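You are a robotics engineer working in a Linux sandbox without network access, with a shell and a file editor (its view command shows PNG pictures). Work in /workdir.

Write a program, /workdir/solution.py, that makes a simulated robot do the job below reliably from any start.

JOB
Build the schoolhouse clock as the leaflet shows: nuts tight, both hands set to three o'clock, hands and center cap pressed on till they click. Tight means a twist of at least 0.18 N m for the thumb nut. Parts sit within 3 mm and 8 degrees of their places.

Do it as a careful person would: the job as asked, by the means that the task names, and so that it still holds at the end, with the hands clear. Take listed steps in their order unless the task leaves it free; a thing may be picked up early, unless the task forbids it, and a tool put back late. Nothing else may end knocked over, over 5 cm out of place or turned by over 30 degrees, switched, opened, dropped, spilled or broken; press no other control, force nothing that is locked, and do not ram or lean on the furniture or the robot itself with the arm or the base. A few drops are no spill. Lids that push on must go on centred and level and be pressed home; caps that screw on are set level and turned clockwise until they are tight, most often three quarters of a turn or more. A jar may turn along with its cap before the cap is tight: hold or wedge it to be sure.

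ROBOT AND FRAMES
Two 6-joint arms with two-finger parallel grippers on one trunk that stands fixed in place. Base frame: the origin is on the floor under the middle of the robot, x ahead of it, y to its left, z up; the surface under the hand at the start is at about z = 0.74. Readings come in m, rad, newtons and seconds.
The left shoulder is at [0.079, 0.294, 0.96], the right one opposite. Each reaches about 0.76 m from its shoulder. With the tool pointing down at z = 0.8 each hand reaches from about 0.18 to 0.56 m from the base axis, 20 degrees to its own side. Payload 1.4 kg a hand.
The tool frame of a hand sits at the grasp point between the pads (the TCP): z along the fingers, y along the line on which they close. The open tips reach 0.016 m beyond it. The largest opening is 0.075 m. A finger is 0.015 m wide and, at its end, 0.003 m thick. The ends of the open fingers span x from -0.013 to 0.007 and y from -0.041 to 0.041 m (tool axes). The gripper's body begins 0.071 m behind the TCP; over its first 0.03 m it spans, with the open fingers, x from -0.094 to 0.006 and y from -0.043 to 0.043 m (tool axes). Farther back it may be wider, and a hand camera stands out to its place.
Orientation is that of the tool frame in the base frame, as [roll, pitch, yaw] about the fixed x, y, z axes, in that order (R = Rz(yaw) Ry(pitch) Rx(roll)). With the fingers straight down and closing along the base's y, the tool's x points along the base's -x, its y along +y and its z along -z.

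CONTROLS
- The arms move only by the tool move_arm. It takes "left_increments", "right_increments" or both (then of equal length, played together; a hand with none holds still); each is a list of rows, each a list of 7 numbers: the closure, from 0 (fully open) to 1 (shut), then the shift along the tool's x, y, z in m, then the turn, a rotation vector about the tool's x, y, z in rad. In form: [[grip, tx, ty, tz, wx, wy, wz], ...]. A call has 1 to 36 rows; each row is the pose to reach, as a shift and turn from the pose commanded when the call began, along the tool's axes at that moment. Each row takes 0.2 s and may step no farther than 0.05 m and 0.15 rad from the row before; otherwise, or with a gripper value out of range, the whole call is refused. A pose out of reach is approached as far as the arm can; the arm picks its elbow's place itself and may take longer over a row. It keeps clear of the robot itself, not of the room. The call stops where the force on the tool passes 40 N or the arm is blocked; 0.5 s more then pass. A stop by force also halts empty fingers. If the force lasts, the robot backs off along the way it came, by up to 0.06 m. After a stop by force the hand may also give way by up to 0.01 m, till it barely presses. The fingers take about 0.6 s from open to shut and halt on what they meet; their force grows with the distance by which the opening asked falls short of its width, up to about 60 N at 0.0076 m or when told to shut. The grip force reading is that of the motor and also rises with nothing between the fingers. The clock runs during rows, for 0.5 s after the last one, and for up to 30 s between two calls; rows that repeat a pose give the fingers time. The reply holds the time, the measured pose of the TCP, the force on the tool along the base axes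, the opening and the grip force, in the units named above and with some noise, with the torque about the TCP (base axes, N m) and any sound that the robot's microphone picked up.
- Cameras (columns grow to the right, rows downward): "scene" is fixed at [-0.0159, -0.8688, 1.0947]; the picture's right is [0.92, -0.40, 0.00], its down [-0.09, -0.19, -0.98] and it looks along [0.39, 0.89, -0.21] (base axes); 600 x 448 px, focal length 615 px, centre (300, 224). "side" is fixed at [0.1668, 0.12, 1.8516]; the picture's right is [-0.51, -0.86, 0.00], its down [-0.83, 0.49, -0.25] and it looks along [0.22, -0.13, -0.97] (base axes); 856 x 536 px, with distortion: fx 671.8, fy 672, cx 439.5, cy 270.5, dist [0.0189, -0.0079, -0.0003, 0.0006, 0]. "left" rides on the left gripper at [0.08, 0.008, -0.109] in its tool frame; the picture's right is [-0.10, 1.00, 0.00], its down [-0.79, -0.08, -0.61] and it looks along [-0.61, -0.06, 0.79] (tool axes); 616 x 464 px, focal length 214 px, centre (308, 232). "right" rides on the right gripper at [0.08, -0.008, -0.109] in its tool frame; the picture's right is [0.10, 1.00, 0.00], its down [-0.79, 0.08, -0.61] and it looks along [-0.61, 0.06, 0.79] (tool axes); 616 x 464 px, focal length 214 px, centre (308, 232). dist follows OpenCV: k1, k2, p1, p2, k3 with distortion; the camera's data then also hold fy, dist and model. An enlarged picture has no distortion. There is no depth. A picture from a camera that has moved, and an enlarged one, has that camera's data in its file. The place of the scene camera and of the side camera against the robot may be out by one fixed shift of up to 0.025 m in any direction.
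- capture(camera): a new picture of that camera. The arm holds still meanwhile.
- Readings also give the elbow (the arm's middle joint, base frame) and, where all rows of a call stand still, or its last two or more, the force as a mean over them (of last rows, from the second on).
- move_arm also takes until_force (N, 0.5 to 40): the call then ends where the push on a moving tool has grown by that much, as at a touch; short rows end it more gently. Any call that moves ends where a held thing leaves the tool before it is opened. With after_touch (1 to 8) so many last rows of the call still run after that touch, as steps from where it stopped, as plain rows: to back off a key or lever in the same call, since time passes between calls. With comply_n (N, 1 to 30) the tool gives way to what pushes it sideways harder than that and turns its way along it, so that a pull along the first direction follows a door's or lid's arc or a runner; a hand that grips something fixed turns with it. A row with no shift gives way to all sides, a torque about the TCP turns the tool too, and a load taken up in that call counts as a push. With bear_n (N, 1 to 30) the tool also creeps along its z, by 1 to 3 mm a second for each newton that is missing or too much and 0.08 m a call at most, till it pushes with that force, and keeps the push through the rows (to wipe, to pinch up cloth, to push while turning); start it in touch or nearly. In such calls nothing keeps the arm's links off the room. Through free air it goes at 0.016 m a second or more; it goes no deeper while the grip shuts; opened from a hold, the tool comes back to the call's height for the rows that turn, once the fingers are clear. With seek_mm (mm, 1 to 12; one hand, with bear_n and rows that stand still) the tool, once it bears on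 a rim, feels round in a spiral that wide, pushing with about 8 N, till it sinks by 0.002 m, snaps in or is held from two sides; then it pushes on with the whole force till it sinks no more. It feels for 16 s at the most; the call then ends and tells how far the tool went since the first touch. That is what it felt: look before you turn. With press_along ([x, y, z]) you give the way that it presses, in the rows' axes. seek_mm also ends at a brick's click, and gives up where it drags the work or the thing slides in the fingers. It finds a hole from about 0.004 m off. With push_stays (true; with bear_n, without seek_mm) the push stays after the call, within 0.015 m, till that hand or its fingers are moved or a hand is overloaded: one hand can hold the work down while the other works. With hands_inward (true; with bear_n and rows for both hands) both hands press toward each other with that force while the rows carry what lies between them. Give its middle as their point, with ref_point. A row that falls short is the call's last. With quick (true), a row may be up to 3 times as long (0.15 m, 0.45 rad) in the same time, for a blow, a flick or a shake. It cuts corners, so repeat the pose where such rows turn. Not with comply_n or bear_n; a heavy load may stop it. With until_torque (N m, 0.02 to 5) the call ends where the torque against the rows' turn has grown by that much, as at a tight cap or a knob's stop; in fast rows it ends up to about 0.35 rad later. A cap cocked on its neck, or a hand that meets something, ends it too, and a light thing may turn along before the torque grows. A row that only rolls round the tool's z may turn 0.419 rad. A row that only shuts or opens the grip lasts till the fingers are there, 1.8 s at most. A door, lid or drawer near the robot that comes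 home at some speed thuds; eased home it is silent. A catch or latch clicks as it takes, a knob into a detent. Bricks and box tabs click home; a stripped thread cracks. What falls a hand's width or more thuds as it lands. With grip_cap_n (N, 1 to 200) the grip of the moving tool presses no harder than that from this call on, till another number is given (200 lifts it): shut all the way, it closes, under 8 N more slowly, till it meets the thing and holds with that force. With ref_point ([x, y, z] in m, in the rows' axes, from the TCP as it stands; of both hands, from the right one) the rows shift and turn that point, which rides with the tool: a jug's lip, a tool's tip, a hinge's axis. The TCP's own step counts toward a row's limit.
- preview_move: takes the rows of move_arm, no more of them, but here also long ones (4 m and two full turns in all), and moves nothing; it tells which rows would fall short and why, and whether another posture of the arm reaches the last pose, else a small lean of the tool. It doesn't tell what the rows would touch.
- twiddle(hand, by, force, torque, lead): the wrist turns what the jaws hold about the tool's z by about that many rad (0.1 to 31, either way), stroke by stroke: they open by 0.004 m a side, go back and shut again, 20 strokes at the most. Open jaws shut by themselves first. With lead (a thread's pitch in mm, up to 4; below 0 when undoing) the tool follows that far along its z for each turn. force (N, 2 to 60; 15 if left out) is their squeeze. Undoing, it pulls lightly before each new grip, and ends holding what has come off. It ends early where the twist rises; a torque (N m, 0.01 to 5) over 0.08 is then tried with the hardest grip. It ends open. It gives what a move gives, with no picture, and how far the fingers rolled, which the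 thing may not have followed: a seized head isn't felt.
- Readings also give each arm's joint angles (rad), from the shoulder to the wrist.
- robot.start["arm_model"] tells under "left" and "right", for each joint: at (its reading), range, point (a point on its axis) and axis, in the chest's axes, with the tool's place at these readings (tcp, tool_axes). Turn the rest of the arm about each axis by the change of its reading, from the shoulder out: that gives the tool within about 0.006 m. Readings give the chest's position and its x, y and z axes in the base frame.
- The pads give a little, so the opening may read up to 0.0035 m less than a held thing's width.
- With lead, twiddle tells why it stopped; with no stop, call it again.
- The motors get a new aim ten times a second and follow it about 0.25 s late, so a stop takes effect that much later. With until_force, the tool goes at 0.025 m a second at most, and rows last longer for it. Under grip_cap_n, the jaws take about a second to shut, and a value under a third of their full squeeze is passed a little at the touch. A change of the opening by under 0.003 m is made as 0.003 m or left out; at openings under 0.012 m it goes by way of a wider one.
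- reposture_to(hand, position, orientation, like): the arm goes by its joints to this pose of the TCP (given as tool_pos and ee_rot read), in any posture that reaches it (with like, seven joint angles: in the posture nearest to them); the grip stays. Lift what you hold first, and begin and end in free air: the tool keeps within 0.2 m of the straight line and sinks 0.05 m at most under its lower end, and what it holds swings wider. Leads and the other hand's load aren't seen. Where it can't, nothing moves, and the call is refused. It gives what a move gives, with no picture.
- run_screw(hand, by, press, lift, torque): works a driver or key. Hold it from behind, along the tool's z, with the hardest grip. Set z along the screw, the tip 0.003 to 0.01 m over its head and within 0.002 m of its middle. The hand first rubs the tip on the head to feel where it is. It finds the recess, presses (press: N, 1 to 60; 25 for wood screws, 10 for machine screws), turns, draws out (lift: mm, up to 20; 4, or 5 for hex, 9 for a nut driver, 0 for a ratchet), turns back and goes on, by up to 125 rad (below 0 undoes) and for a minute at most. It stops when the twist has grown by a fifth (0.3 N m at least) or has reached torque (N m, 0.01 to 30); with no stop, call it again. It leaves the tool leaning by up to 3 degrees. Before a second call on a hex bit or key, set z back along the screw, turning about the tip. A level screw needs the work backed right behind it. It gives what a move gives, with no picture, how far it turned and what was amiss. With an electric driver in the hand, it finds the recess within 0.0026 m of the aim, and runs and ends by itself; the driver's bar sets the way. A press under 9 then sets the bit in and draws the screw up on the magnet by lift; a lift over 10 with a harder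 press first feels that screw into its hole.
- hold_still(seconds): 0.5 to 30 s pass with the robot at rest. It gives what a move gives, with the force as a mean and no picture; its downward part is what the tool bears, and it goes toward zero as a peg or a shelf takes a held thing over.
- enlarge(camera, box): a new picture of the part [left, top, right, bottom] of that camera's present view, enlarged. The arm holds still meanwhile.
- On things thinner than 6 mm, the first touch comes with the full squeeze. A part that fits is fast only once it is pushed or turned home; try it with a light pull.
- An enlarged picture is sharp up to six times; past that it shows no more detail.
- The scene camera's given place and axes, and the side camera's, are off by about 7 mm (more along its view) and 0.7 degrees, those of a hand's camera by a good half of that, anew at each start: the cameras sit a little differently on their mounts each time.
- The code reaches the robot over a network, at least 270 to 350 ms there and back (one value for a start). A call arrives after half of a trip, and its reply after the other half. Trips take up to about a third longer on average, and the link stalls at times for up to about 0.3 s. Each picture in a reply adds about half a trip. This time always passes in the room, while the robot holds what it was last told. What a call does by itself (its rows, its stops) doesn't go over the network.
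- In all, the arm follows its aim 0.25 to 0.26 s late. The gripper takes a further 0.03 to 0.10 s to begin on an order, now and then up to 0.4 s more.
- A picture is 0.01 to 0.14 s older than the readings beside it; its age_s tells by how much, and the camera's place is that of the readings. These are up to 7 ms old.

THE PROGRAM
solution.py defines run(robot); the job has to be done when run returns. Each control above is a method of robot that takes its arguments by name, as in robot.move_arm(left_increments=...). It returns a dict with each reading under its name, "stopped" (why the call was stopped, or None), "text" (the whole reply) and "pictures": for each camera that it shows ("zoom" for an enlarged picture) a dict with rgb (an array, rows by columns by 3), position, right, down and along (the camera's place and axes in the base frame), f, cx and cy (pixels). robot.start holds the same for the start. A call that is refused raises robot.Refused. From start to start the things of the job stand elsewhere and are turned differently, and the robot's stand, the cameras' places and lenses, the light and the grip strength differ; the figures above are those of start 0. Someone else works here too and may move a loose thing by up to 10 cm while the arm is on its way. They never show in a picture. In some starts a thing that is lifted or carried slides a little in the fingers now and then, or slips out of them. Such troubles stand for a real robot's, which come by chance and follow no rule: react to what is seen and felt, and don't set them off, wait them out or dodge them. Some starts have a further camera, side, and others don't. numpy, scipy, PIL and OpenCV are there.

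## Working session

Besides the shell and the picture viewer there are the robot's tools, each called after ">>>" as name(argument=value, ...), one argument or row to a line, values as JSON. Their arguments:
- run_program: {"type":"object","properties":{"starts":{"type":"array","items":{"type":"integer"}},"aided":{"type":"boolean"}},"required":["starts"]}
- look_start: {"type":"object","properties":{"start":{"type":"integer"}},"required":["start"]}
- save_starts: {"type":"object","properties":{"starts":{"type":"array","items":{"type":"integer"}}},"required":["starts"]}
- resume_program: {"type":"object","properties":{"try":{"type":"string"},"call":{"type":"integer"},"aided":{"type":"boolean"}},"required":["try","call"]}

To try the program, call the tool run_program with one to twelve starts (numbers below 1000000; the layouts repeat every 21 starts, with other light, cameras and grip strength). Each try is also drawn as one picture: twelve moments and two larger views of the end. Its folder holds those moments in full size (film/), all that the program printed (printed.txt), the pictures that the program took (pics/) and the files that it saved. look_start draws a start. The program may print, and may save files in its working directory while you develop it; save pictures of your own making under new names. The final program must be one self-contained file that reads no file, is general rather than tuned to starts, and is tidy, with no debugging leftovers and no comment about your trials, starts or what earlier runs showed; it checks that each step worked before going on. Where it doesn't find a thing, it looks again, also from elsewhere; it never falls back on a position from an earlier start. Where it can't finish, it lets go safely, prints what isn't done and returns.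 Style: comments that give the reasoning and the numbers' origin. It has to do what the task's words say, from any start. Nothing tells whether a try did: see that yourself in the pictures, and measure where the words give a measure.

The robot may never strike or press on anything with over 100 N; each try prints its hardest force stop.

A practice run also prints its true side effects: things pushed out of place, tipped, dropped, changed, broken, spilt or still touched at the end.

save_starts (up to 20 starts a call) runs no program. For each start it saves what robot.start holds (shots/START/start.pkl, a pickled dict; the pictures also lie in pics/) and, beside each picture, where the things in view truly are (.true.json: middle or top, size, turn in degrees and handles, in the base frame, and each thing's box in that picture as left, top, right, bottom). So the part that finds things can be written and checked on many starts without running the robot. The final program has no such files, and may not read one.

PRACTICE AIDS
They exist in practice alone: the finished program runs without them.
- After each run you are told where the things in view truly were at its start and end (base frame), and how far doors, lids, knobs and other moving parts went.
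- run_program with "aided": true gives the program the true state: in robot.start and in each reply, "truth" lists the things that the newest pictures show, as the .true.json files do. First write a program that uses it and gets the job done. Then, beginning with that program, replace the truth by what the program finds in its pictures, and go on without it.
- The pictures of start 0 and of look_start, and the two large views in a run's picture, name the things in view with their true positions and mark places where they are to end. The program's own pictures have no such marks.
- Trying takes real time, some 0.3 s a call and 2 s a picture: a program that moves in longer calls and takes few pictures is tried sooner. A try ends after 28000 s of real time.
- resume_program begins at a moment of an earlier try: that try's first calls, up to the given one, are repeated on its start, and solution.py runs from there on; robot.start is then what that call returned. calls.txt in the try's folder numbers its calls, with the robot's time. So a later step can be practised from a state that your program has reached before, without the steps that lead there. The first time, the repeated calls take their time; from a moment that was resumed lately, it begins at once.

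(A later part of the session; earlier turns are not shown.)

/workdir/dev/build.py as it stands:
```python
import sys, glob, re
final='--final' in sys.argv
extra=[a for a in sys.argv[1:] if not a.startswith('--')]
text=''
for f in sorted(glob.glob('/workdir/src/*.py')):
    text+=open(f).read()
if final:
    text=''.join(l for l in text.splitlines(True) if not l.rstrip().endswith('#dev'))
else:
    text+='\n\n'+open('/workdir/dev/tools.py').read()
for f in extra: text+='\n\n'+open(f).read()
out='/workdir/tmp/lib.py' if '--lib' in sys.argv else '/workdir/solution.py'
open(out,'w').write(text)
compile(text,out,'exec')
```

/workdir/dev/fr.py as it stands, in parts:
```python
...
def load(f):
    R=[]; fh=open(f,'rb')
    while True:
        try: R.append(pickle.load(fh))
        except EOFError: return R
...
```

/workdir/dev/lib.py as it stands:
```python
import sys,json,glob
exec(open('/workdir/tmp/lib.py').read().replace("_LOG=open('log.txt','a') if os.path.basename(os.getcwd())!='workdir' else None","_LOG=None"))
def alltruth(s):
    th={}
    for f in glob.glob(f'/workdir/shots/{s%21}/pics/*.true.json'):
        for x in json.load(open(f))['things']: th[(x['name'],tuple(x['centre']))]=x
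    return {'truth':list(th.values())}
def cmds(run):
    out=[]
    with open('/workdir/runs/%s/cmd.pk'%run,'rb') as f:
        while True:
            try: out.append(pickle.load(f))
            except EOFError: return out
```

```bash
cd /workdir && sed -n 1,436p src/i_moves.py
```

```text
# -------------------------------------------------------------- manoeuvres

class Fitting:
    """Brings what a hand holds down onto its pin or stud.  Heights are in mm.

    Every move leaves the joints somewhere in their slack, about 0.6 mm from
    where they should be, but the readings tell where.  So the part is tapped
    on lightly, again and again, wherever the hole is most likely to be.
    """

    OFFSETS = (np.indices((61, 61)).transpose(1, 2, 0) - 30) * 0.1

    def __init__(self, bench, arm, part, place, turn):
        self.bench, self.arm, self.part = bench, arm, part
        self.place, self.turn = np.array(place, float), turn
        self.hover, self.entry, self.final = SEATS[part.name][2:]
        self.wanted = np.zeros(2)          # where to land, from place
        self.lead = np.zeros(3)            # x, y and turn added to the aim
        square = (self.OFFSETS ** 2).sum(2)
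        # The cameras place the hole to about 0.6 mm, now and then to 1.5 only.
        self.odds = np.exp(-square / (2 * 0.6 ** 2)) + 0.05 * np.exp(-square / (2 * 1.5 ** 2))
        self.taps = 0

    def goal(self, height, turn=0.0):
        """The tool pose that puts the part at this height over where it is to land."""
        spot = np.r_[self.place + self.wanted + self.lead[:2], height] * MM
        return self.arm.tool_for(self.bench.back.pose @ shift(*spot)
                                 @ spin(self.turn + self.lead[2] + turn))

    def where(self):
        """The part's offset from its place, its height, and its turn from the right one."""
        T = inv(self.bench.back.pose) @ self.arm.tool @ self.arm.held
        turn = 0 if SEATS[self.part.name][1] is None else wrap(yaw_of(T) - self.turn)
        return T[:2, 3] / MM - self.place, T[2, 3] / MM, turn

    @property
    def height(self):
        return self.where()[1]

    def move(self, heights, push=0.0, turns=0.0):
        self.arm.follow([self.goal(*row) for row in np.broadcast(heights, turns)], push=push)
        log("   at", *self.where(), "push", np.max(push), self.arm.reply[self.arm.side + "_ft_force"], said(self.arm.reply))  #dev

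    def correct(self):
        """Most of a miss is chance, so only a part of it is made up for."""
        offset, _, turn = self.where()
        self.lead = np.clip(self.lead - 0.35 * np.r_[offset - self.wanted, turn], -3, 3)

    def review(self, search=0.0):
        """Measure the clock and the load anew; either may have shifted."""
        if self.part.name != "dial":       # which hides the back
            self.bench.see_clock(self.arm, search)
        if self.arm.load:
            self.bench.see_load(self.arm)

    def descend(self, height):
        """Go down in stages; False if something is in the way."""
        while self.height > height + 2.5:
            low = max(self.height - 12, height)
            self.move(np.linspace(self.height, low, 4)[1:])
            if self.height > low + 4.5:
                return False
            self.correct()
            if low == height:
                break
        return True

    def tap(self):
        """Lift a little and land with about 3 N."""
        level = self.entry if self.descend(self.entry + 5) else self.height
        if self.taps % 4 == 0:
            self.review()
        self.taps += 1
        self.move(level + np.array([5, 5, 3, 1.5, 0, -1.5, -3]), (0, 0, 0, 0, 0, 1, 2))
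        return self.where()[0]

    def rule_out(self, offset, catch):
        """The hole is hardly within catch (mm) of this offset; aim where it now may be."""
        self.odds *= 1 - 0.85 * (norm(self.OFFSETS - offset, axis=2) < catch)
        self.wanted = self.OFFSETS[least(-ndimage.gaussian_filter(self.odds, 5))]

    def find_hole(self):
        """Tap till the part drops onto its pin."""
        # Press fits have next to no lead-in; bores that turn have a millimetre.
        catch = 0.4 if self.part.name in PRESSED else 0.8
        # The part's height in the fingers may be 4 mm out, so only a longer drop counts.
        inside = self.entry - min(5.5, 0.55 * (self.entry - self.final))
        for _ in range(45):
            offset = self.tap()
            if inside < self.height < self.entry - 1.5:
                self.move([inside - 1.5] * 2, 2)
            if self.height < inside:
                log("CAUGHT", self.part.name, self.taps, offset, "in tool", (inv(self.arm.tool) @ self.bench.back.pose)[:2, :2] @ offset)  #dev
                self.wanted = offset
                return
            self.correct()
            self.rule_out(offset, catch)
        raise Trouble(f"the {self.part.name} does not find its place")

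    def land(self, within):
        """Tap till the landing is this close (mm) to where it should be."""
        for k in range(12):
            offset = self.tap()
            if norm(offset - self.wanted) < within * (1 + 0.1 * k):
                break
            self.correct()
        return offset

    def slide_home(self):
        """Lower a gear or the dial, turning it to and fro till its teeth or holes fit.

        What still hangs after that may well drop by itself once it is let go.
        """
        pitch = 0.2 if LOOKS[self.part.name][2] else 0.02      # a tooth, or the studs' play
        for k, turn in enumerate((0, 0.5, 1, 1.5, 0.5, -0.5, -1, -1.5, 0, 1, 2, 0, -2, 0)):
            self.descend(self.final + 4)
            # Teeth meet 8.4 mm over the seat at most; higher up it is the bore that catches.
            if self.height > self.final + 10:
                # Steps of 2.4 rad spread the tries evenly round the pin.
                self.wanted = 0.8 * np.array([np.cos(2.4 * k), np.sin(2.4 * k)])
                self.move([self.height + 2])
            self.move([max(self.height - 4, self.final - 1)] * 2, 2 + 0.3 * k, turn * pitch)
            if self.height < self.final + 1.8:
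                return

    def press(self):
        """Push harder and harder till the click, but not till the fingers slide (25 N)."""
        level = max(self.height, self.final)
        for push in np.arange(4, 20, 1.5):
            self.move([level], push)
            # The arm gives 0.14 mm to the newton more than its motors tell.
            if self.bench.clicked(self.part) or self.height + 0.14 * push < self.final - 1.5:
                break


class Builder(Planner):
    """Moves the parts about and fits them."""

    def __init__(self, robot):
        super().__init__(robot)
        self.axle = np.zeros(2)            # where (mm) the hands go, in the clock's frame

    # Handling loose parts

    def close_in(self, arm, T, within=0.002):
        """Go the last bit to T, to within a finger's tolerance."""
        for _ in range(3):
            arm.settle(T, 0.006)
            miss = (arm.tool - T)[:3, 3]
            log("   close in", miss * 1e3)  #dev
            if norm(miss) < within:
                break
        if miss[2] > 0.004 or norm(miss) > 0.007:
            raise Trouble("something is in the fingers' way")

    def grip(self, arm, part, T, H):
        """Take hold of the part, whose pose is T, with the grasp H."""
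        self.close_in(arm, T @ H)
        arm.grasp, arm.held = H, inv(arm.tool) @ T
        arm.held[1, 3] = 0                 # the fingers centre it
        arm.set_fingers(0)
        log("grip", part.name, arm.width * 1e3)  #dev
        if not arm.holds(part):
            raise Trouble(f"the fingers missed the {part.name}")

    def pick(self, arm, part, yaw, tilt):
        """Measure a loose part from close by, lift it, and see how it sits in the fingers."""
        log("PICK", part.name, arm.side, yaw, tilt)  #dev
        H, planned, room = grasp(part.name, yaw, tilt), yaw_of(part.pose), headroom(part.name)

        def phase():
            """A round part is taken as planned, whichever way its teeth stand."""
            return spin(part.name in ROUND and planned - yaw_of(part.pose))

        self.shunned.append((arm, part.pose @ H))
        self.rest(arm.partner)
        self.go(arm, shift(z=room + 0.01) @ part.pose @ H, opening_for(part.name))
        self.watch(arm)
        self.locate(arm, part, 0.012)
        arm.settle(shift(z=room) @ part.pose @ phase() @ H)
        self.locate(arm, part, 0.004)
        self.grip(arm, part, part.pose, phase() @ H)
        arm.grasp, arm.load, part.origin, part.pose = H, part, on_table(part.pose @ phase()), None
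        arm.rise(0.022)
        self.see_load(arm)

    def let_go(self, arm, rise, wider=0.012):
        """Open only a little, since other things stand close by, and rise."""
        arm.ease()
        arm.set_fingers(arm.width + wider)
        arm.load = None
        arm.rise(rise)

    def put(self, arm, T):
        """Set the load down on the table at T, and see where it has ended."""
        log("PUT", arm.load.name, mm(T))  #dev
        part = arm.load
        self.go(arm, arm.tool_for(shift(z=0.025) @ T))
        self.watch(arm)
        arm.settle(arm.tool_for(shift(z=0.025) @ T))
        self.see_load(arm)
        arm.follow([arm.tool_for(shift(z=z * MM) @ T) for z in (18, 12, 7, 4, 2, 0, -2, -3)])
        part.pose = on_table(arm.tool @ arm.held)
        self.let_go(arm, headroom(part.name) + 0.003)
        self.locate(arm, part, 0.008)

    def carry(self, part, arm, yaw, tilt, T):
        self.pick(arm, part, yaw, tilt)
        self.put(arm, T)

    def drag(self, part, arm, opening, T, way):
        """Draw a part over the table, with a fingertip on it at tool pose T."""
        log("DRAG", part.name, arm.side, opening, arm.joints(T), way * 1e3)  #dev
        self.shunned.append((arm, T))
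        T = shift(*-part.pose[:3, 3]) @ T
        # The finger grips little better than the table, so it has to outweigh the part well.
        push = 8 if part.name in LARGE else 2

        def tool(*offset):
            return shift(*part.pose[:3, 3] + offset) @ T

        self.rest(arm.partner)
        self.go(arm, tool(0, 0, 0.03), opening)
        self.watch(arm)
        self.locate(arm, part, 0.012)
        arm.settle(tool(0, 0, 0.018))
        self.locate(arm, part, 0.004)
        self.close_in(arm, tool(0, 0, 0.01))
        arm.follow([tool(0, 0, z * MM) for z in (7, 4, 2, 0, 0, 0)],
                   push=(0, 0, 0, 0, push / 2, push))
        log("   touch", mm(inv(tool(0, 0, 0)) @ arm.tool), (arm.tool - tool(0, 0, 0))[:3, 3] * 1e3, arm.reply[arm.side + "_ft_force"])  #dev
        snap("touch", arm.look(corners(part.shape, part.pose), 3), (part.shape, part.pose))  #dev
        start = arm.tool
        arm.follow(between(tool(0, 0, 0), tool(*way), 0.005), push=push)
        log("   dragged", (arm.tool - start)[:3, 3] * 1e3, arm.reply[arm.side + "_ft_force"], said(arm.reply))  #dev
        part.pose = on_table(shift(*(arm.tool - start)[:3, 3]) @ part.pose)
        snap("dragged", arm.look(corners(part.shape, part.pose), 3), (part.shape, part.pose))  #dev
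        arm.ease()
        arm.rise(0.03)
        # It may have turned, or stayed behind.
        part.pose = None
        self.spot(arm, [part], 0.66)
        self.search()

    def prepare(self, part, seats):
        """Set the part down elsewhere, if need be, till one grasp takes it to its seat.

        Gives that grasp's arm, yaw and tilt, and the turn it will have on the seat.
        """
        before = np.inf
        for left in range(6, -1, -1):
            picks = self.pick_efforts(part)
            direct = chain(picks, seats)[:, :, :None if part.name in ROUND else 1]
            staged, move = np.inf, None
            if left and direct.min() > STAGING + 0.6:
                staged, move = self.plan_staging(part, picks, seats)
            if staged > before - 0.1:      # the last move has led no further
                staged = np.inf
            log("PLAN", part.name, "pick", picks.min(), "seat", seats.min(), "direct", direct.min(), "staged", staged)  #dev
            awkward = picks.min() > AWKWARD or not np.isfinite(min(staged, direct.min()))
            drag = left and awkward and np.isfinite(seats.min()) and self.plan_drag(part)
            if drag:
                self.drag(part, *drag)
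            elif staged < direct.min():
                before = staged
                self.carry(part, *move)
            elif np.isfinite(direct.min()):
                a, yaw, turn, tilt = least(direct)
                return self.arms[a], YAWS[yaw], TILTS[tilt], YAWS[turn]
            else:
                break
        raise Trouble(f"the {part.name} cannot be reached")

    # Placing the clock

    def set_up(self):
        """Clear the station and put the back there, turned as suits the dial."""
        # What lies beyond a grasp is drawn in now; later the clock may be in the way of that.
        bare = self.obstacles(self.parts, planning=True)
        for part in self.parts * 3:
            drag = self.pick_efforts(part, bare).min() > AWKWARD and self.plan_drag(part)
            if drag:
                self.drag(part, *drag)
        self.station = self.plan_station()
        clock = pose(self.back.pose[:3, :3], np.r_[self.station, TABLE])
        for part in self.parts[2:]:
            if self.in_the_way(part, self.station):
                seats = self.seat_efforts(part.name, clock, obstacles=bare)
                _, move = self.plan_staging(part, self.pick_efforts(part), seats)
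                if move is None:
                    raise Trouble(f"the {part.name} cannot be moved out of the way")
                self.carry(part, *move)
        there = self.efforts("back", clock, self.obstacles([self.back], planning=True),
                             headroom("back") + 0.01)
        onward = chain(self.pick_efforts(self.dial),
                       self.seat_efforts("dial", clock, obstacles=bare))
        total = (chain(self.pick_efforts(self.back), there)
                 + (np.minimum(onward.min((0, 1, 3)), 10) + 0.05 * np.abs(wrap(YAWS)))[:, None])
        log("BACK", total.min())  #dev
        if not np.isfinite(total.min()):
            raise Trouble("the back cannot be reached")
        a, yaw, turn, tilt = least(total)
        self.carry(self.back, self.arms[a], YAWS[yaw], TILTS[tilt], clock @ spin(YAWS[turn]))

    def slide_clock(self, clock):
        """Turn and shift the clock on the table, by the dial's ring."""
        log("SLIDE", mm(clock))  #dev
        seat = self.dial.seat
        obstacles = self.obstacles([p for p in self.parts if p is self.back or p.seat is not None],
                                   planning=True)
        total = sum(self.efforts("dial", on_table(T) @ seat, obstacles, 0.045) + TILTS
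                    for T in (self.back.pose, clock))
        if not np.isfinite(total.min()):
            raise Trouble("the clock cannot be reached")
        a, yaw, tilt = least(total)
        arm, H = self.arms[a], grasp("dial", YAWS[yaw], TILTS[tilt])
        self.come_over(arm, seat @ H, 0.045, opening_for("dial"))
        self.grip(arm, self.dial, self.back.pose @ seat, H)
        start, tool = self.back.pose, arm.tool
        # Of the two ways round, take the one that the wrist can go.
        a, b = arm.joints(tool), arm.joints(clock @ seat @ H)
        rough = (b - a)[[0, 5]].sum()
        angle = rough + wrap(yaw_of(clock) - yaw_of(start) - rough)
        way_there = np.r_[(clock - start)[:2, 3], 0]
        steps = 3 + int(max(abs(angle) / 0.1, norm(way_there) / 0.008))
        poses = [pose(about(2, t * angle) @ start[:3, :3], start[:3, 3] + t * way_there)
                 for t in np.linspace(0, 1, steps)]
        arm.follow([T @ inv(start) @ tool for T in poses])
        self.back.pose = on_table(arm.tool @ inv(tool) @ start)
        self.let_go(arm, 0.045)
        self.see_clock(arm)

    def come_over(self, arm, T, rise, opening):
        """Bring the empty hand to rest above the tool pose T of the clock's frame."""
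        self.rest(arm.partner)
        self.go(arm, shift(z=rise) @ self.back.pose @ T, opening)
        self.see_clock(arm)
        arm.settle(shift(z=rise) @ self.back.pose @ T)
        self.see_clock(arm, 0)

    # Fitting

    def approach(self, fitting):
        """Bring the load over its place on the clock."""
        arm = fitting.arm
        self.go(arm, fitting.goal(fitting.hover))
        fitting.review(0.015)
        arm.settle(fitting.goal(fitting.hover))

    def see_axle(self, arm):
        """Where (mm) the gears' tubes stand against the dial, which has play on its studs."""
        view = arm.look(corners(AXLE, self.back.pose), 1.6)
        T, _ = match(view, AXLE, self.back.pose, 0.004)
        T, share = fit(view, AXLE, T, (0.002, 0.002) + (1e-4,) * 4, (12, 8, 4, 3))
        snap("axle", view, (AXLE, T))  #dev
        offset = (inv(self.back.pose) @ T)[:2, 3] / MM
        log("AXLE", share, offset)  #dev
        return offset if share > 0.5 and norm(offset) < 2 else np.zeros(2)

    def bring(self, part):
        """Fetch a gear, the dial, a hand or the cap, and get it started on its pin or studs."""
        place, turn, _, _, final = SEATS[part.name]
        arm, yaw, tilt, more = self.prepare(part, self.seat_efforts(part.name, self.back.pose))
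        turn = (turn or 0) + more
        if part.name in ("dial", "hour hand"):
            # These hide what they go on, so the hand looks first, from where it will be.
            T = shift(z=final * MM) @ grasp(part.name, yaw, tilt)
            self.come_over(arm, T, 0.042, opening_for(part.name))
        if part.name == "hour hand":
            self.axle = self.see_axle(arm)
        if part.name in PRESSED:
            place = self.axle
        self.pick(arm, part, yaw, tilt)
        part.snaps = sum(each.snaps for each in self.arms)
        fitting = Fitting(self, arm, part, place, turn)
        if part.name == "double gear":     # its wheel only just clears the minute gear's tube
            fitting.wanted = np.array([4.0, 0])
        self.approach(fitting)
        fitting.descend(fitting.entry + 6)
        fitting.wanted = np.zeros(2)
        fitting.find_hole()
        part.seat = shift(*np.r_[place, final] * MM) @ spin(turn)
        return fitting

    def visit(self, part):
        """Bring a hand over a part that is on the clock; gives the arm and a grasp."""
        obstacles = self.obstacles([part], apply(self.back.pose, part.seat[:3, 3]), True)
        efforts = (self.seat_efforts(part.name, self.back.pose, part.seat[:2, 3] / MM, obstacles)
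                   + self.graspable(part.name))
        if not np.isfinite(efforts.min()):
            raise Trouble(f"the {part.name} cannot be reached on the clock")
        a, yaw, tilt = least(efforts)
        arm, H = self.arms[a], grasp(part.name, YAWS[yaw], TILTS[tilt])
        _, turn, hover, _, final = SEATS[part.name]
        self.come_over(arm, pose(about(2, turn or 0), part.seat[:3, 3]) @ H, (hover - final) * MM,
                       opening_for(part.name))
        return arm, H

    def take_again(self, part):
        """Grip a part that is on its pin, but too high or turned wrong."""
        arm, H = self.visit(part)
        turn = SEATS[part.name][1]
        T = part.seat @ self.see_fitted(arm, part)
        self.grip(arm, part, self.back.pose @ (pose(p=T[:3, 3]) if turn is None else T), H)
        arm.load = part
        fitting = Fitting(self, arm, part, part.seat[:2, 3] / MM, turn or 0)
        for _ in range(3):
            fitting.review(0.015)
            _, height, wrong = fitting.where()
            # A minute hand that has clicked drives the gears; 8 N keep the clock still.
            fitting.move(height, 8 * self.clicked(part), np.linspace(wrong, 0, 4))
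        return fitting

    def clicked(self, part):
        """Whether a hand or the cap has been heard to click since it was fetched."""
        part.fast = part.name in PRESSED and sum(arm.snaps for arm in self.arms) > part.snaps
        return part.fast

    def fit_part(self, part):
        """Put a gear, the dial, a hand or the cap on, and see that it sits."""
        fitting = self.bring(part) if part.seat is None else self.take_again(part)
        arm = fitting.arm
        if part.name not in PRESSED:
            fitting.slide_home()
        elif not self.clicked(part):
            fitting.descend(fitting.final + 3)
            fitting.press()
        if part.name in ROUND:
            part.seat = pose(p=part.seat[:3, 3]) @ spin(
                yaw_of(inv(self.back.pose) @ arm.tool @ arm.held))
        self.let_go(arm, (fitting.hover - fitting.final) * MM, 0.008)
        if part.name in PRESSED and not self.clicked(part):
            self.tamp(arm, part)
        self.inspect(arm, part)
```

```bash
cd /workdir && cat dev/mont.py; ls runs/050_start126/pics | grep png | sort -n | awk -F_ '$1>=690 && $1<=900' | tr '\n' ' '; echo; sed -n '680,720p' runs/050_start126/calls.txt | tr '\n' ';'; echo; cat runs/050_start126/pics/802_zoom.json; grep -n "SEATS = " -B6 -A16 solution.py; grep -n "def see_load" -A40 src/g_bench.py; grep -n "def see_clock" -A40 src/g_bench.py
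```

```text
import cv2,numpy as np,sys
def mont(files,out,cols=3,w=600,crop=None,labels=True):
    ims=[]
    for f in files:
        im=cv2.imread(f) if isinstance(f,str) else f
        if crop: 
            H,W=im.shape[:2]; im=im[int(H*crop[1]):int(H*crop[3]),int(W*crop[0]):int(W*crop[2])]
        im=cv2.resize(im,(w,int(im.shape[0]*w/im.shape[1])),interpolation=cv2.INTER_AREA if im.shape[1]>w else cv2.INTER_CUBIC)
        if labels and isinstance(f,str): cv2.putText(im,f.split('/')[-1][:-4],(4,14),0,.45,(255,0,255),1)
        ims.append(im)
    h=max(i.shape[0] for i in ims)
    ims=[np.pad(i,((0,h-i.shape[0]),(0,0),(0,0))) for i in ims]
    while len(ims)%cols: ims.append(np.zeros_like(ims[0]))
    cv2.imwrite(out,np.vstack([np.hstack(ims[i:i+cols]) for i in range(0,len(ims),cols)]))
if __name__=='__main__':
    mont(sys.argv[4:],sys.argv[1],int(sys.argv[2]),int(sys.argv[3]))
696_zoom.png 705_zoom.png 706_zoom.png 712_right.png 713_zoom.png 715_zoom.png 719_zoom.png 721_right.png 723_zoom.png 728_zoom.png 731_zoom.png 733_zoom.png 734_zoom.png 739_left.png 740_zoom.png 742_zoom.png 747_zoom.png 750_zoom.png 751_zoom.png 756_zoom.png 757_zoom.png 762_zoom.png 763_zoom.png 777_zoom.png 778_zoom.png 781_left.png 782_zoom.png 784_zoom.png 788_zoom.png 790_left.png 792_zoom.png 797_zoom.png 799_left.png 800_zoom.png 802_zoom.png 806_zoom.png 808_zoom.png 809_zoom.png 813_zoom.png 814_zoom.png 824_zoom.png 825_zoom.png 829_right.png 830_zoom.png 832_zoom.png 837_zoom.png 845_right.png 846_left.png 848_left.png 849_zoom.png 852_right.png 853_zoom.png 855_zoom.png 859_zoom.png 861_zoom.png 862_zoom.png 865_zoom.png 866_zoom.png 871_zoom.png 872_zoom.png 877_zoom.png 878_zoom.png 884_zoom.png 885_zoom.png 890_zoom.png 891_zoom.png 896_zoom.png 897_zoom.png 
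680 1288.2 s move_arm;681 1288.5 s enlarge;682 1290.5 s move_arm;683 1291.7 s move_arm;684 1293.5 s move_arm;685 1295.0 s move_arm;686 1295.3 s enlarge;687 1304.0 s move_arm;688 1309.0 s move_arm;689 1309.3 s enlarge;690 1309.9 s enlarge;691 1311.5 s move_arm;692 1313.2 s move_arm;693 1314.8 s move_arm;694 1316.5 s move_arm;695 1316.8 s enlarge;696 1317.3 s enlarge;697 1320.0 s move_arm;698 1322.4 s move_arm;699 1324.9 s move_arm;700 1327.3 s move_arm;701 1327.7 s enlarge;702 1328.2 s enlarge;703 1330.8 s move_arm;704 1332.3 s move_arm;705 1333.5 s move_arm;706 1334.8 s move_arm;707 1336.0 s move_arm;708 1337.3 s move_arm;709 1338.5 s move_arm;710 1339.9 s move_arm;711 1341.1 s move_arm;712 1342.3 s move_arm;713 1343.8 s move_arm;714 1345.3 s move_arm;715 1347.2 s move_arm;716 1347.5 s enlarge;717 1348.0 s enlarge;718 1354.0 s move_arm;719 1354.3 s capture;720 1354.8 s enlarge;
{"position": [0.2653, 0.3641, 0.8814], "right": [0.9746, 0.2235, -0.0102], "down": [0.1759, -0.737, 0.6526], "along": [0.1383, -0.6379, -0.7576], "f": 723.8, "cx": 274.2, "cy": 443.5, "age_s": 0.017}1391-# the back's long pin, the gears' tubes and pinion, the dial's ring, the hubs.
1392-GRIPS = {"back": (6, 28), "minute gear": (12, 20), "double gear": (14, 7.5),
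1393-         "hour gear": (21, 9), "dial": (50, 6), "nut": (25, 3), "hour hand": (27, 2.5),
1394-         "minute hand": (20, 2.5), "cap": (17, 2.5)}
1395-# Each part's place on the back (mm), its turn there (None if it is round), and
1396-# the heights at which it hovers, meets what it goes on, and ends.
1397:SEATS = {
1398-    "minute gear": ((0, 0), None, 75, LONG_PIN_TOP, PLATE_TOP),
1399-    "double gear": (SHORT_PIN, None, 68, SHORT_PIN_TOP, PLATE_TOP),
1400-    "hour gear": ((0, 0), None, 75, 54.1, 14.7),
1401-    "dial": ((0, 0), 0, 75, STUD_TOP, POST_TOP),
1402-    "nut": (None, None, 50, STUD_TOP, POST_TOP + DIAL_TOP),
1403-    "hour hand": ((0, 0), 0, 78, 45, 37.3),
1404-    "minute hand": ((0, 0), np.pi / 2, 78, 54.1, 46.2),
1405-    "cap": ((0, 0), None, 78, LONG_PIN_TOP, 55),
1406-}
1407-# What clicks on, and the opening at which the fingertips stand on its rim.
1408-PRESSED = {"hour hand": 0.0195, "minute hand": 0.0115, "cap": 0.0}
1409-ROUND = [name for name, seat in SEATS.items() if seat[1] is None]
1410-# Where a fingertip rests on a part to drag it: how far before its axis, and how
1411-# high (mm).  The minute gear would topple.
1412-TOUCHES = {"back": (50, PLATE_TOP), "dial": (45, DIAL_TOP), "double gear": (16, 6),
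1413-           "hour gear": (19, 6), "nut": (2, 10), "hour hand": (0, 3), "minute hand": (0, 6),
330:    def see_load(self, arm):
331-        """Measure how the part sits in the fingers, where it may have slid or tipped."""
332-        part, guess = arm.load, arm.tool @ arm.held
333-        if not arm.holds(part):
334-            raise Trouble(f"the {part.name} is not in the fingers")
335-        view = arm.look(corners(part.shape, guess), 1.7)
336-        T, share = self.measure(view, part, guess, 0.006, (0.003,) * 3 + (0.002, 0.002, 0.2))
337-        if share < 0.85:
338-            tipped, better = self.measure(view, part, T, 0.004, (0.003,) * 3 + (0.1, 0.1, 0.2))
339-            log("  tipped?", share, better, mm(inv(guess) @ tipped))  #dev
340-            if better > share + 0.1:
341-                T, share = tipped, better
342-        # A middling fit is noisy, so it has to beat the pose that was known before.
343-        before = fit(view, part.shape, guess, (1e-6,) * 6, (3,))[1]
344-        log("load", part.name, share, before, arm.width * 1e3, "change", mm(inv(guess) @ T), "in tool", (inv(arm.tool) @ T)[:3, 3] * 1e3)  #dev
345-        if share > np.clip(before + 0.08, 0.55, 0.9):
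346-            arm.held = inv(arm.tool) @ T
293:    def see_clock(self, arm, search=0.015):
294-        """Measure the clock's pose; it is known to within search (m)."""
295-        shape, T = self.clock_shape(), flat(self.back.pose)
296-        view = self.look(arm, corners(shape, T), 1.2)
297-        if search > 5 * MM:
298-            T, _ = match(view, shape, T, search, (0, -0.07, 0.07))
299-        T, share = fit(view, shape, T, (0.005, 0.005, 0.002, 0.002, 0.002, 0.1),
300-                       (30, 20, 12, 8, 4, 3, 2))
301-        snap("clock", view, (shape, T))  #dev
302-        log("clock", share, mm(T))  #dev
303-        if share < 0.4:
304-            self.back.pose = None
305-            raise Trouble("the clock is not where it was")
306-        self.back.pose = T
307-
308-    def measure(self, view, part, T, search, sigma):
309-        """A part's pose from an enlarged picture, and the share of it that fits."""
310-        shape = self.clock_shape() if part is self.back else part.shape
311-        turns = (0, -0.15, 0.15) if LOOKS[part.name][1] > 1 else (0,)
312-        # Mostly the guess is right to a few pixels, and then no search can mislead.
313-        best = fit(view, shape, T, sigma, (8, 4, 3))
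314-        if best[1] < 0.9:
315-            best = max(best, place_in(view, part.name, T, search, sigma, turns, shape),
316-                       key=lambda result: result[1])
317-        snap(part.name, view, (shape, best[0]))  #dev
318-        return best
319-
320-    def locate(self, arm, part, search):
321-        """Measure the pose of a loose part under the hand."""
322-        view = arm.look(corners(part.shape, part.pose), 1.3 + 2 * search / extent(part.name))
323-        T, share = self.measure(view, part, part.pose, search, LYING)
324-        log("locate", part.name, share, mm(T), "moved", (T - part.pose)[:3, 3] * 1e3)  #dev
325-        if share < 0.55:
326-            part.pose = None
327-            raise Trouble(f"the {part.name} is not where it was")
328-        part.pose = flat(T)
329-
330-    def see_load(self, arm):
331-        """Measure how the part sits in the fingers, where it may have slid or tipped."""
332-        part, guess = arm.load, arm.tool @ arm.held
333-        if not arm.holds(part):
```

```bash
cd /workdir && P=runs/050_start126/pics; python3 dev/mont.py tmp/m.png 5 300 $P/781_left.png $P/788_zoom.png $P/797_zoom.png $P/802_zoom.png $P/806_zoom.png $P/808_zoom.png $P/809_zoom.png $P/813_zoom.png $P/814_zoom.png $P/824_zoom.png $P/825_zoom.png $P/837_zoom.png $P/859_zoom.png $P/861_zoom.png $P/862_zoom.png $P/865_zoom.png $P/866_zoom.png $P/877_zoom.png $P/878_zoom.png $P/897_zoom.png
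```

```text
(no output)
```

View /workdir/tmp/m.png

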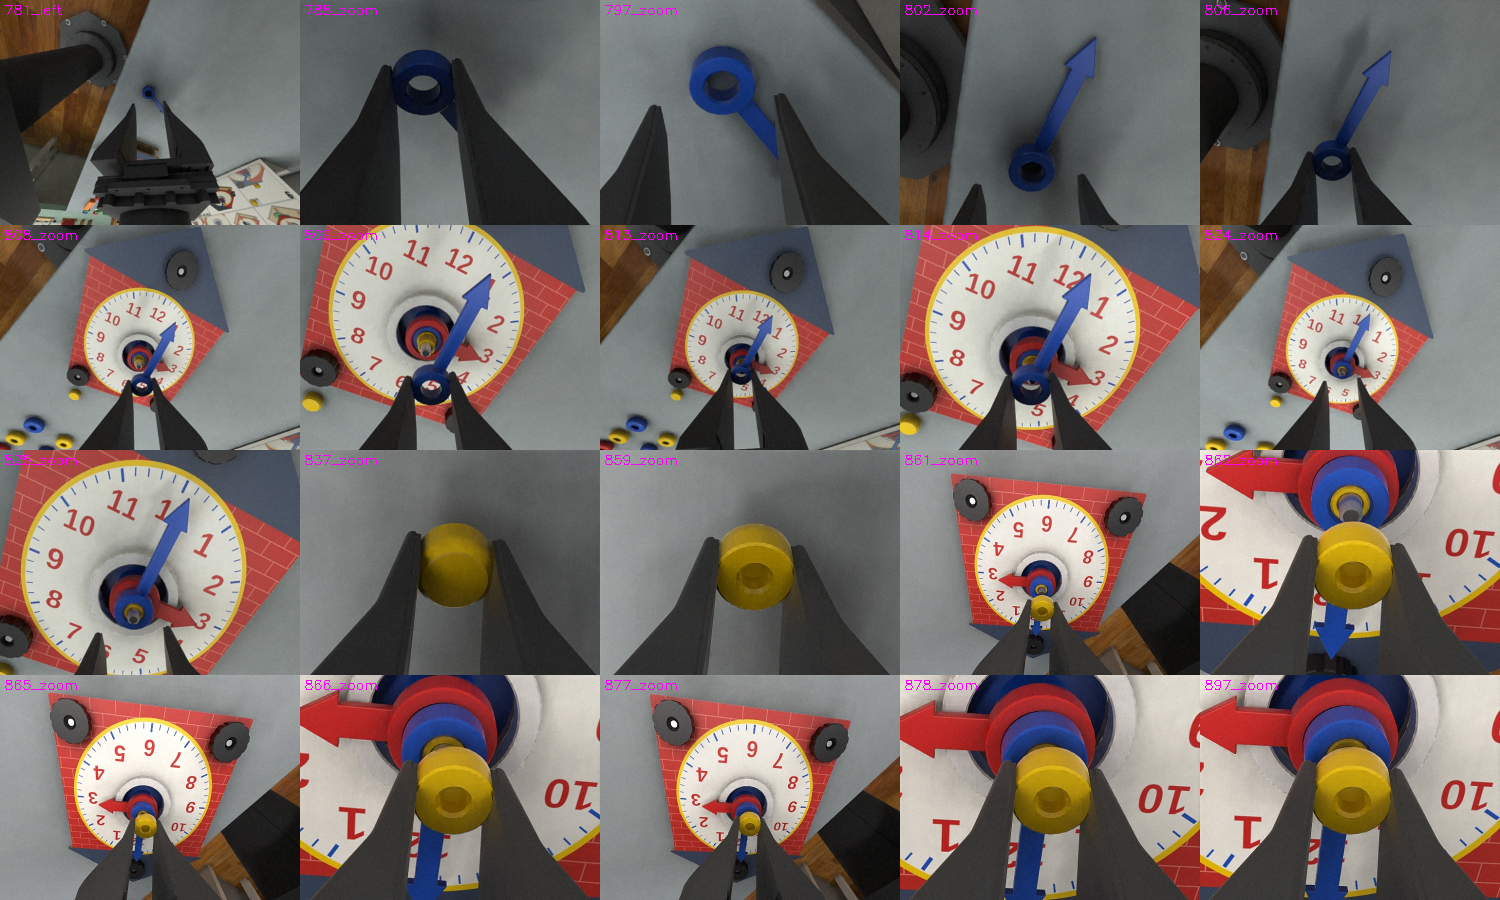

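```bash
cd /workdir && for s in $(seq 120 131); do echo -n "$s: "; grep reposture runs/050_start$s/calls.txt | awk '{printf "%s ",$2}'; echo; done; grep -l -i -E "left the|not in the fingers|slipped" runs/*/log.txt | while read f; do echo "== $f"; grep -n -i -E "TROUBLE.*(left the|not in the fingers|slipped)" -B4 $f | cut -c1-170 | tail -6; done | head -120; python3 - <<'E'
import json
for n in ['837_zoom','845_right','846_left','848_left','849_zoom','853_zoom']:
    print(n,json.load(open(f'/workdir/runs/050_start126/pics/{n}.json'))['position'])
E
P=runs/050_start126/pics; python3 dev/mont.py tmp/m.png 4 380 $P/830_zoom.png $P/846_left.png $P/849_zoom.png $P/855_zoom.png
```

```text
120: 
121: 
122: 
123: 
124: 
125: 
126: 1442.2 1444.3 
127: 
128: 
129: 
130: 137.7 139.9 
131: 
== runs/043_start75/log.txt
186- 297.1    close in [-1.24  0.    0.35]
187- 298.8 grip dial 47.6
188- 300.3 load dial 0.918 0.842 47.6 change [ 0.42 -0.27  0.2   0.08 -0.03 -0.21] in tool [-1.72  0.1  22.14]
189- 300.3 go left 3 1.97 [ 391.05   64.63  838.4    43.01 -174.7     0.16]
190: 302.5 TROUBLE the left arm was stopped: stopped in row 5 (left hand): the held thing left the tool; the commanded pose is now the measured one
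== runs/048_start110/log.txt
703-1513.7    close in [-0.14 -0.01 -0.07]
704-1514.9 grip minute hand 19
705-1516.3 load minute hand 1 0.51 19 change [ 0.56 -0.23 -0.23  0.    0.    0.5 ] in tool [-0.65  0.08 18.66]
706-1516.3 go right 3 2 [ 313.88  -95.54  839.02 -102.77  147.22   -0.12]
707:1519.0 TROUBLE the right arm was stopped: stopped in row 6 (right hand): the held thing left the tool; the commanded pose is now the measured one
== runs/048_start114/log.txt
178- 309.4    close in [-1.49 -0.48 -0.03]
179- 311.1 grip dial 47.6
180- 312.7 load dial 0.947 0.897 47.6 change [ 0.51 -0.15 -0.26 -0.11  0.22 -0.01] in tool [ 0.06  0.01 22.23]
181- 312.7 go left 5 -4.96 [ 344.72  120.97  838.01  -51.35 -172.37   -0.26]
182: 318.0 TROUBLE the left arm was stopped: stopped in row 15 (left hand): the held thing left the tool; the commanded pose is now the measured one
== runs/049_start114/log.txt
213- 398.9    close in [-0.38 -0.05  0.78]
214- 400.6 grip dial 47.6
215- 402.1 load dial 0.921 0.897 47.6 change [-0.17  0.08 -1.   -0.09  0.19  0.13] in tool [-0.3  -0.04 23.78]
216- 402.1 go left 3 -6.16 [ 343.23  119.51  839.31  -51.03 -172.42   -0.44]
217: 405.2 TROUBLE the left arm was stopped: stopped in row 7 (left hand): the held thing left the tool; the commanded pose is now the measured one
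== runs/049_start117/log.txt
201- 321.0    close in [-1.54 -0.52  0.28]
202- 322.8 grip dial 47.6
203- 324.3 load dial 0.883 0.275 47.6 change [-1.14  1.32  0.47  0.12 -0.05 -0.04] in tool [ 0.52  0.12 21.81]
204- 324.3 go left 3 1.44 [397.59  66.21 838.05 -56.99 170.52  -0.47]
205: 326.4 TROUBLE the left arm was stopped: stopped in row 4 (left hand): the held thing left the tool; the commanded pose is now the measured one
837_zoom [0.2876, -0.1218, 0.8855]
845_right [0.1457, -0.3066, 1.1084]
846_left [0.1501, 0.3112, 1.1054]
848_left [0.1967, 0.2202, 1.0584]
849_zoom [0.1967, 0.2202, 1.0583]
853_zoom [0.3369, -0.152, 0.9026]
```

View /workdir/tmp/m.png

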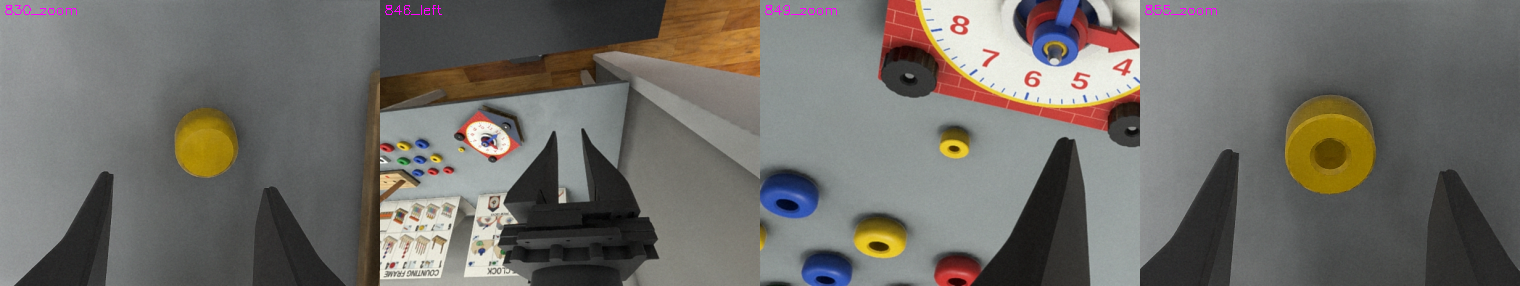

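```bash
cd /workdir && awk '$2>105 && $2<200' runs/050_start130/calls.txt | tr '\n' ';'; echo; ls runs/050_start130/pics | grep png | sort -n | awk -F_ '$1>=50 && $1<=125' | tr '\n' ' '; echo; ls runs/050_start130/film; grep -n "def follow" -A62 src/d_arm.py; grep -n "def reset_aim" -A16 src/d_arm.py
```

```text
57 106.2 s move_arm;58 106.6 s capture;59 109.2 s move_arm;60 109.6 s capture;61 111.7 s move_arm;62 112.1 s capture;63 115.0 s move_arm;64 118.5 s move_arm;65 118.9 s capture;66 119.5 s enlarge;67 121.1 s move_arm;68 121.5 s enlarge;69 123.6 s move_arm;70 124.8 s move_arm;71 126.3 s move_arm;72 126.6 s enlarge;73 132.0 s move_arm;74 133.0 s move_arm;75 134.3 s move_arm;76 136.7 s move_arm;77 137.7 s reposture_to;78 138.7 s move_arm;79 139.9 s reposture_to;80 142.5 s move_arm;81 143.0 s capture;82 143.5 s capture;83 146.2 s move_arm;84 146.5 s capture;85 147.0 s enlarge;86 151.2 s move_arm;87 151.7 s capture;88 152.2 s enlarge;89 153.9 s move_arm;90 154.2 s enlarge;91 156.3 s move_arm;92 157.6 s move_arm;93 158.8 s move_arm;94 160.1 s move_arm;95 161.5 s move_arm;96 161.9 s enlarge;97 167.0 s move_arm;98 167.4 s capture;99 169.0 s move_arm;100 169.3 s enlarge;101 172.2 s move_arm;102 173.2 s move_arm;103 174.5 s move_arm;104 176.1 s move_arm;105 176.5 s enlarge;106 180.3 s move_arm;107 180.7 s capture;108 181.2 s enlarge;109 182.8 s move_arm;110 183.2 s enlarge;111 186.4 s move_arm;112 187.6 s move_arm;113 189.0 s move_arm;114 189.3 s enlarge;115 191.2 s move_arm;116 191.6 s capture;117 193.1 s move_arm;118 193.5 s enlarge;119 196.4 s move_arm;120 197.5 s move_arm;121 198.9 s move_arm;
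050_zoom.png 051_zoom.png 052_zoom.png 053_zoom.png 054_zoom.png 056_zoom.png 057_zoom.png 058_zoom.png 059_zoom.png 060_zoom.png 061_zoom.png 064_left.png 065_zoom.png 067_left.png 070_left.png 072_right.png 075_right.png 077_right.png 079_right.png 084_left.png 085_zoom.png 087_zoom.png 092_zoom.png 103_left.png 104_right.png 106_left.png 107_zoom.png 110_left.png 111_zoom.png 113_zoom.png 120_zoom.png 122_left.png 125_zoom.png 
00_0s.png
01_53s.png
02_88s.png
03_140s.png
04_226s.png
05_356s.png
06_488s.png
07_673s.png
08_831s.png
09_1028s.png
10_1207s.png
11_1467s.png
183:    def follow(self, poses, opening=None, push=0.0, **options):
184-        """Run through true poses, each joint led by its slack so that none lags.
185-
186-        push (N, one for all poses or one each) is kept up after the last pose.
187-        """
188-        q = np.array([self.joints(self.nominal(T)) for T in poses])
189-        q = q + [self.bend(a, n) for a, n in zip(q, np.broadcast_to(push, len(q)))]
190-        steps = np.diff(q, axis=0, prepend=[self.joints(self.reading)])
191-        slack = SLACK + (0, 0.028 * self.levers(q[-1])[0], 0, 0, 0, 0)
192-        lead = slack * np.tanh(steps / (0.3 * max(0.1, 1 / len(q)) * slack))
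193-        self.play([forward(self.base, a + self.sag) for a in np.vstack([q + lead, q[-1:]])],
194-                  opening, **options)
195-
196-    def glide(self, T, step=0.01):
197-        """Go straight to T."""
198-        self.follow(between(self.tool, T, step))
199-
200-    def settle(self, T, step=0.01):
201-        """Glide through free air; half of the miss is taken for sag, the rest for chance."""
202-        self.glide(T, step)
203-        self.sag = self.sag + 0.5 * (self.joints(self.nominal(T)) - self.joints(self.reading))
204-
205-    def ease(self):
206-        """Stop pushing."""
207-        self.play(between(self.aim, self.reading, 0.012))
208-
209-    def above(self, T, height):
210-        """The pose this much over T, drawn in or leaning where the arm needs that."""
211-        T = shift(z=height) @ T
212-        while inverse(self.base, T)[1] < 0.012:
213-            T = shift(*about(2, self.azimuth(T[:3, 3])) @ (-0.003, 0, 0)) @ T
214-        q = self.joints(T)
215-        q[3] = min(q[3], HIGHEST[3] + self.flaws[3] - 0.07)
216-        return forward(self.base, q)
217-
218-    def rise(self, height):
219-        self.glide(self.above(self.tool, height), 0.012)
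220-
221-    def holds(self, part):
222-        """Whether the opening suits the part; the pads give by up to 3.5 mm."""
223-        return abs(self.width - GRIPS[part.name][0] * MM) < 0.005
224-
225-    def tool_for(self, T):
226-        """The tool pose that brings the load to T; a round one need not be turned for it."""
227-        if self.load is None or self.load.name in ROUND:
228-            T = T @ spin(yaw_of(self.grasp @ self.held))
229-        return T @ inv(self.held)
230-
231-    def set_fingers(self, opening):
232-        self.play([self.aim], opening)
233-
234-    def look(self, points=None, margin=1.25):
235-        """A picture of the hand's camera, enlarged round the points if any are given."""
236-        T = self.tool @ self.mount
237-        if points is None:
238-            reply, name = self.call("capture", camera=self.side), self.side
239-        else:
240-            whole = view_of(self.robot.start["pictures"][self.side], T)
241-            size = np.array([whole.width, whole.height])
242-            uv = whole.pixels(points)
243-            half = size / 2 * np.clip((np.ptp(uv, axis=0) / size).max() * margin, 1 / 6, 1)
244-            middle = np.clip((uv.min(0) + uv.max(0)) / 2, half, size - half)
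245-            box = [int(x) for x in np.r_[middle - half, middle + half]]
147:    def reset_aim(self):
148-        """Rows are steps from the robot's last aim; this is the one call that sets it outright."""
149-        self.aim = self.reading
150-        self.note(self.call("reposture_to", hand=self.side,
151-                            position=self.reply[self.side + "_tool_pos"],
152-                            orientation=self.reply[self.side + "_ee_rot"],
153-                            like=self.reply[self.side + "_joint angles"]))
154-        self.astray = False
155-
156-    def route(self, stops, pace=1.0):
157-        """Aims by way of these poses: evenly by the joints, the height on straight lines."""
158-        aims = [self.aim]
159-        for B in map(self.nominal, stops):
160-            A = aims[-1]
161-            a, b = self.joints(A), self.joints(B)
162-            n = 2 + int(max(norm(B[:3, 3] - A[:3, 3]) / 0.03, norm(b - a) / 0.12) / pace)
163-            for t in (1 - np.cos(np.arange(1, n + 1) * np.pi / n)) / 2:
```

```bash
cd /workdir && P=runs/050_start130/pics; python3 dev/mont.py tmp/m.png 4 380 $P/085_zoom.png $P/092_zoom.png $P/107_zoom.png $P/111_zoom.png runs/050_start130/film/11_*.png runs/050_start122/film/11_*.png runs/050_start127/film/11_*.png runs/050_start126/film/11_*.png
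```

```text
(no output)
```

View /workdir/tmp/m.png

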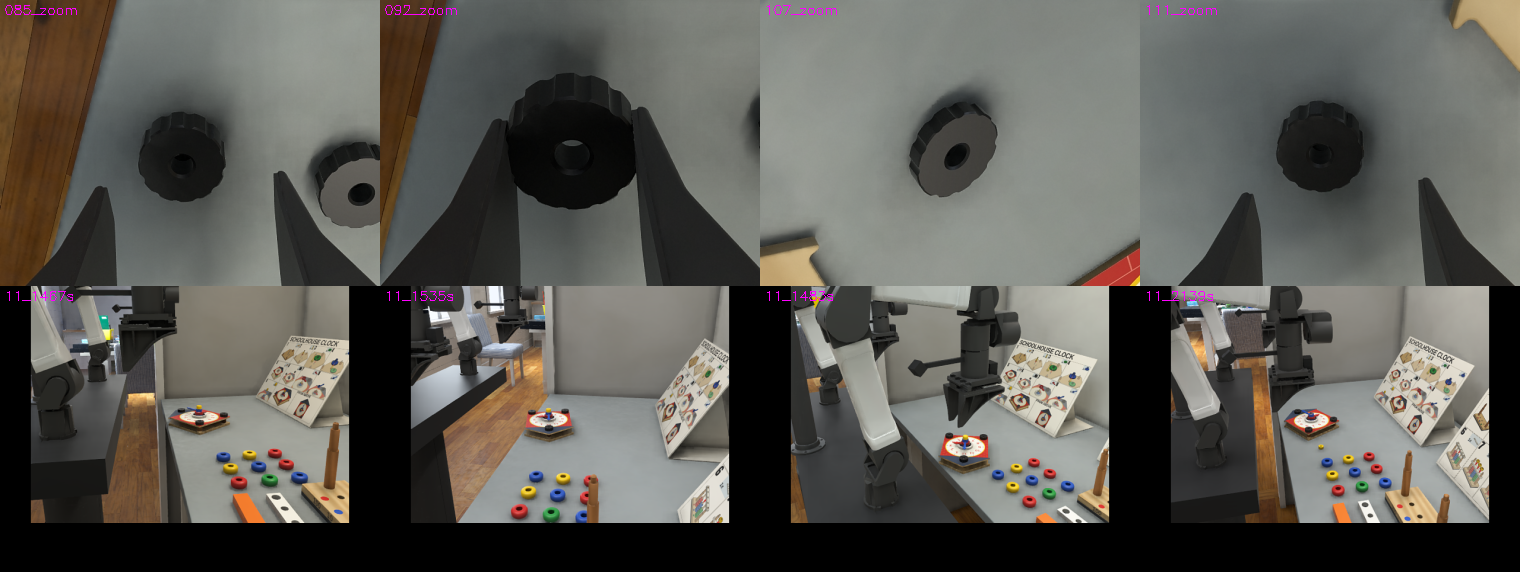

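```bash
cd /workdir; python3 dev/build.py && wc -l solution.py
```

```text
2556 solution.py
```

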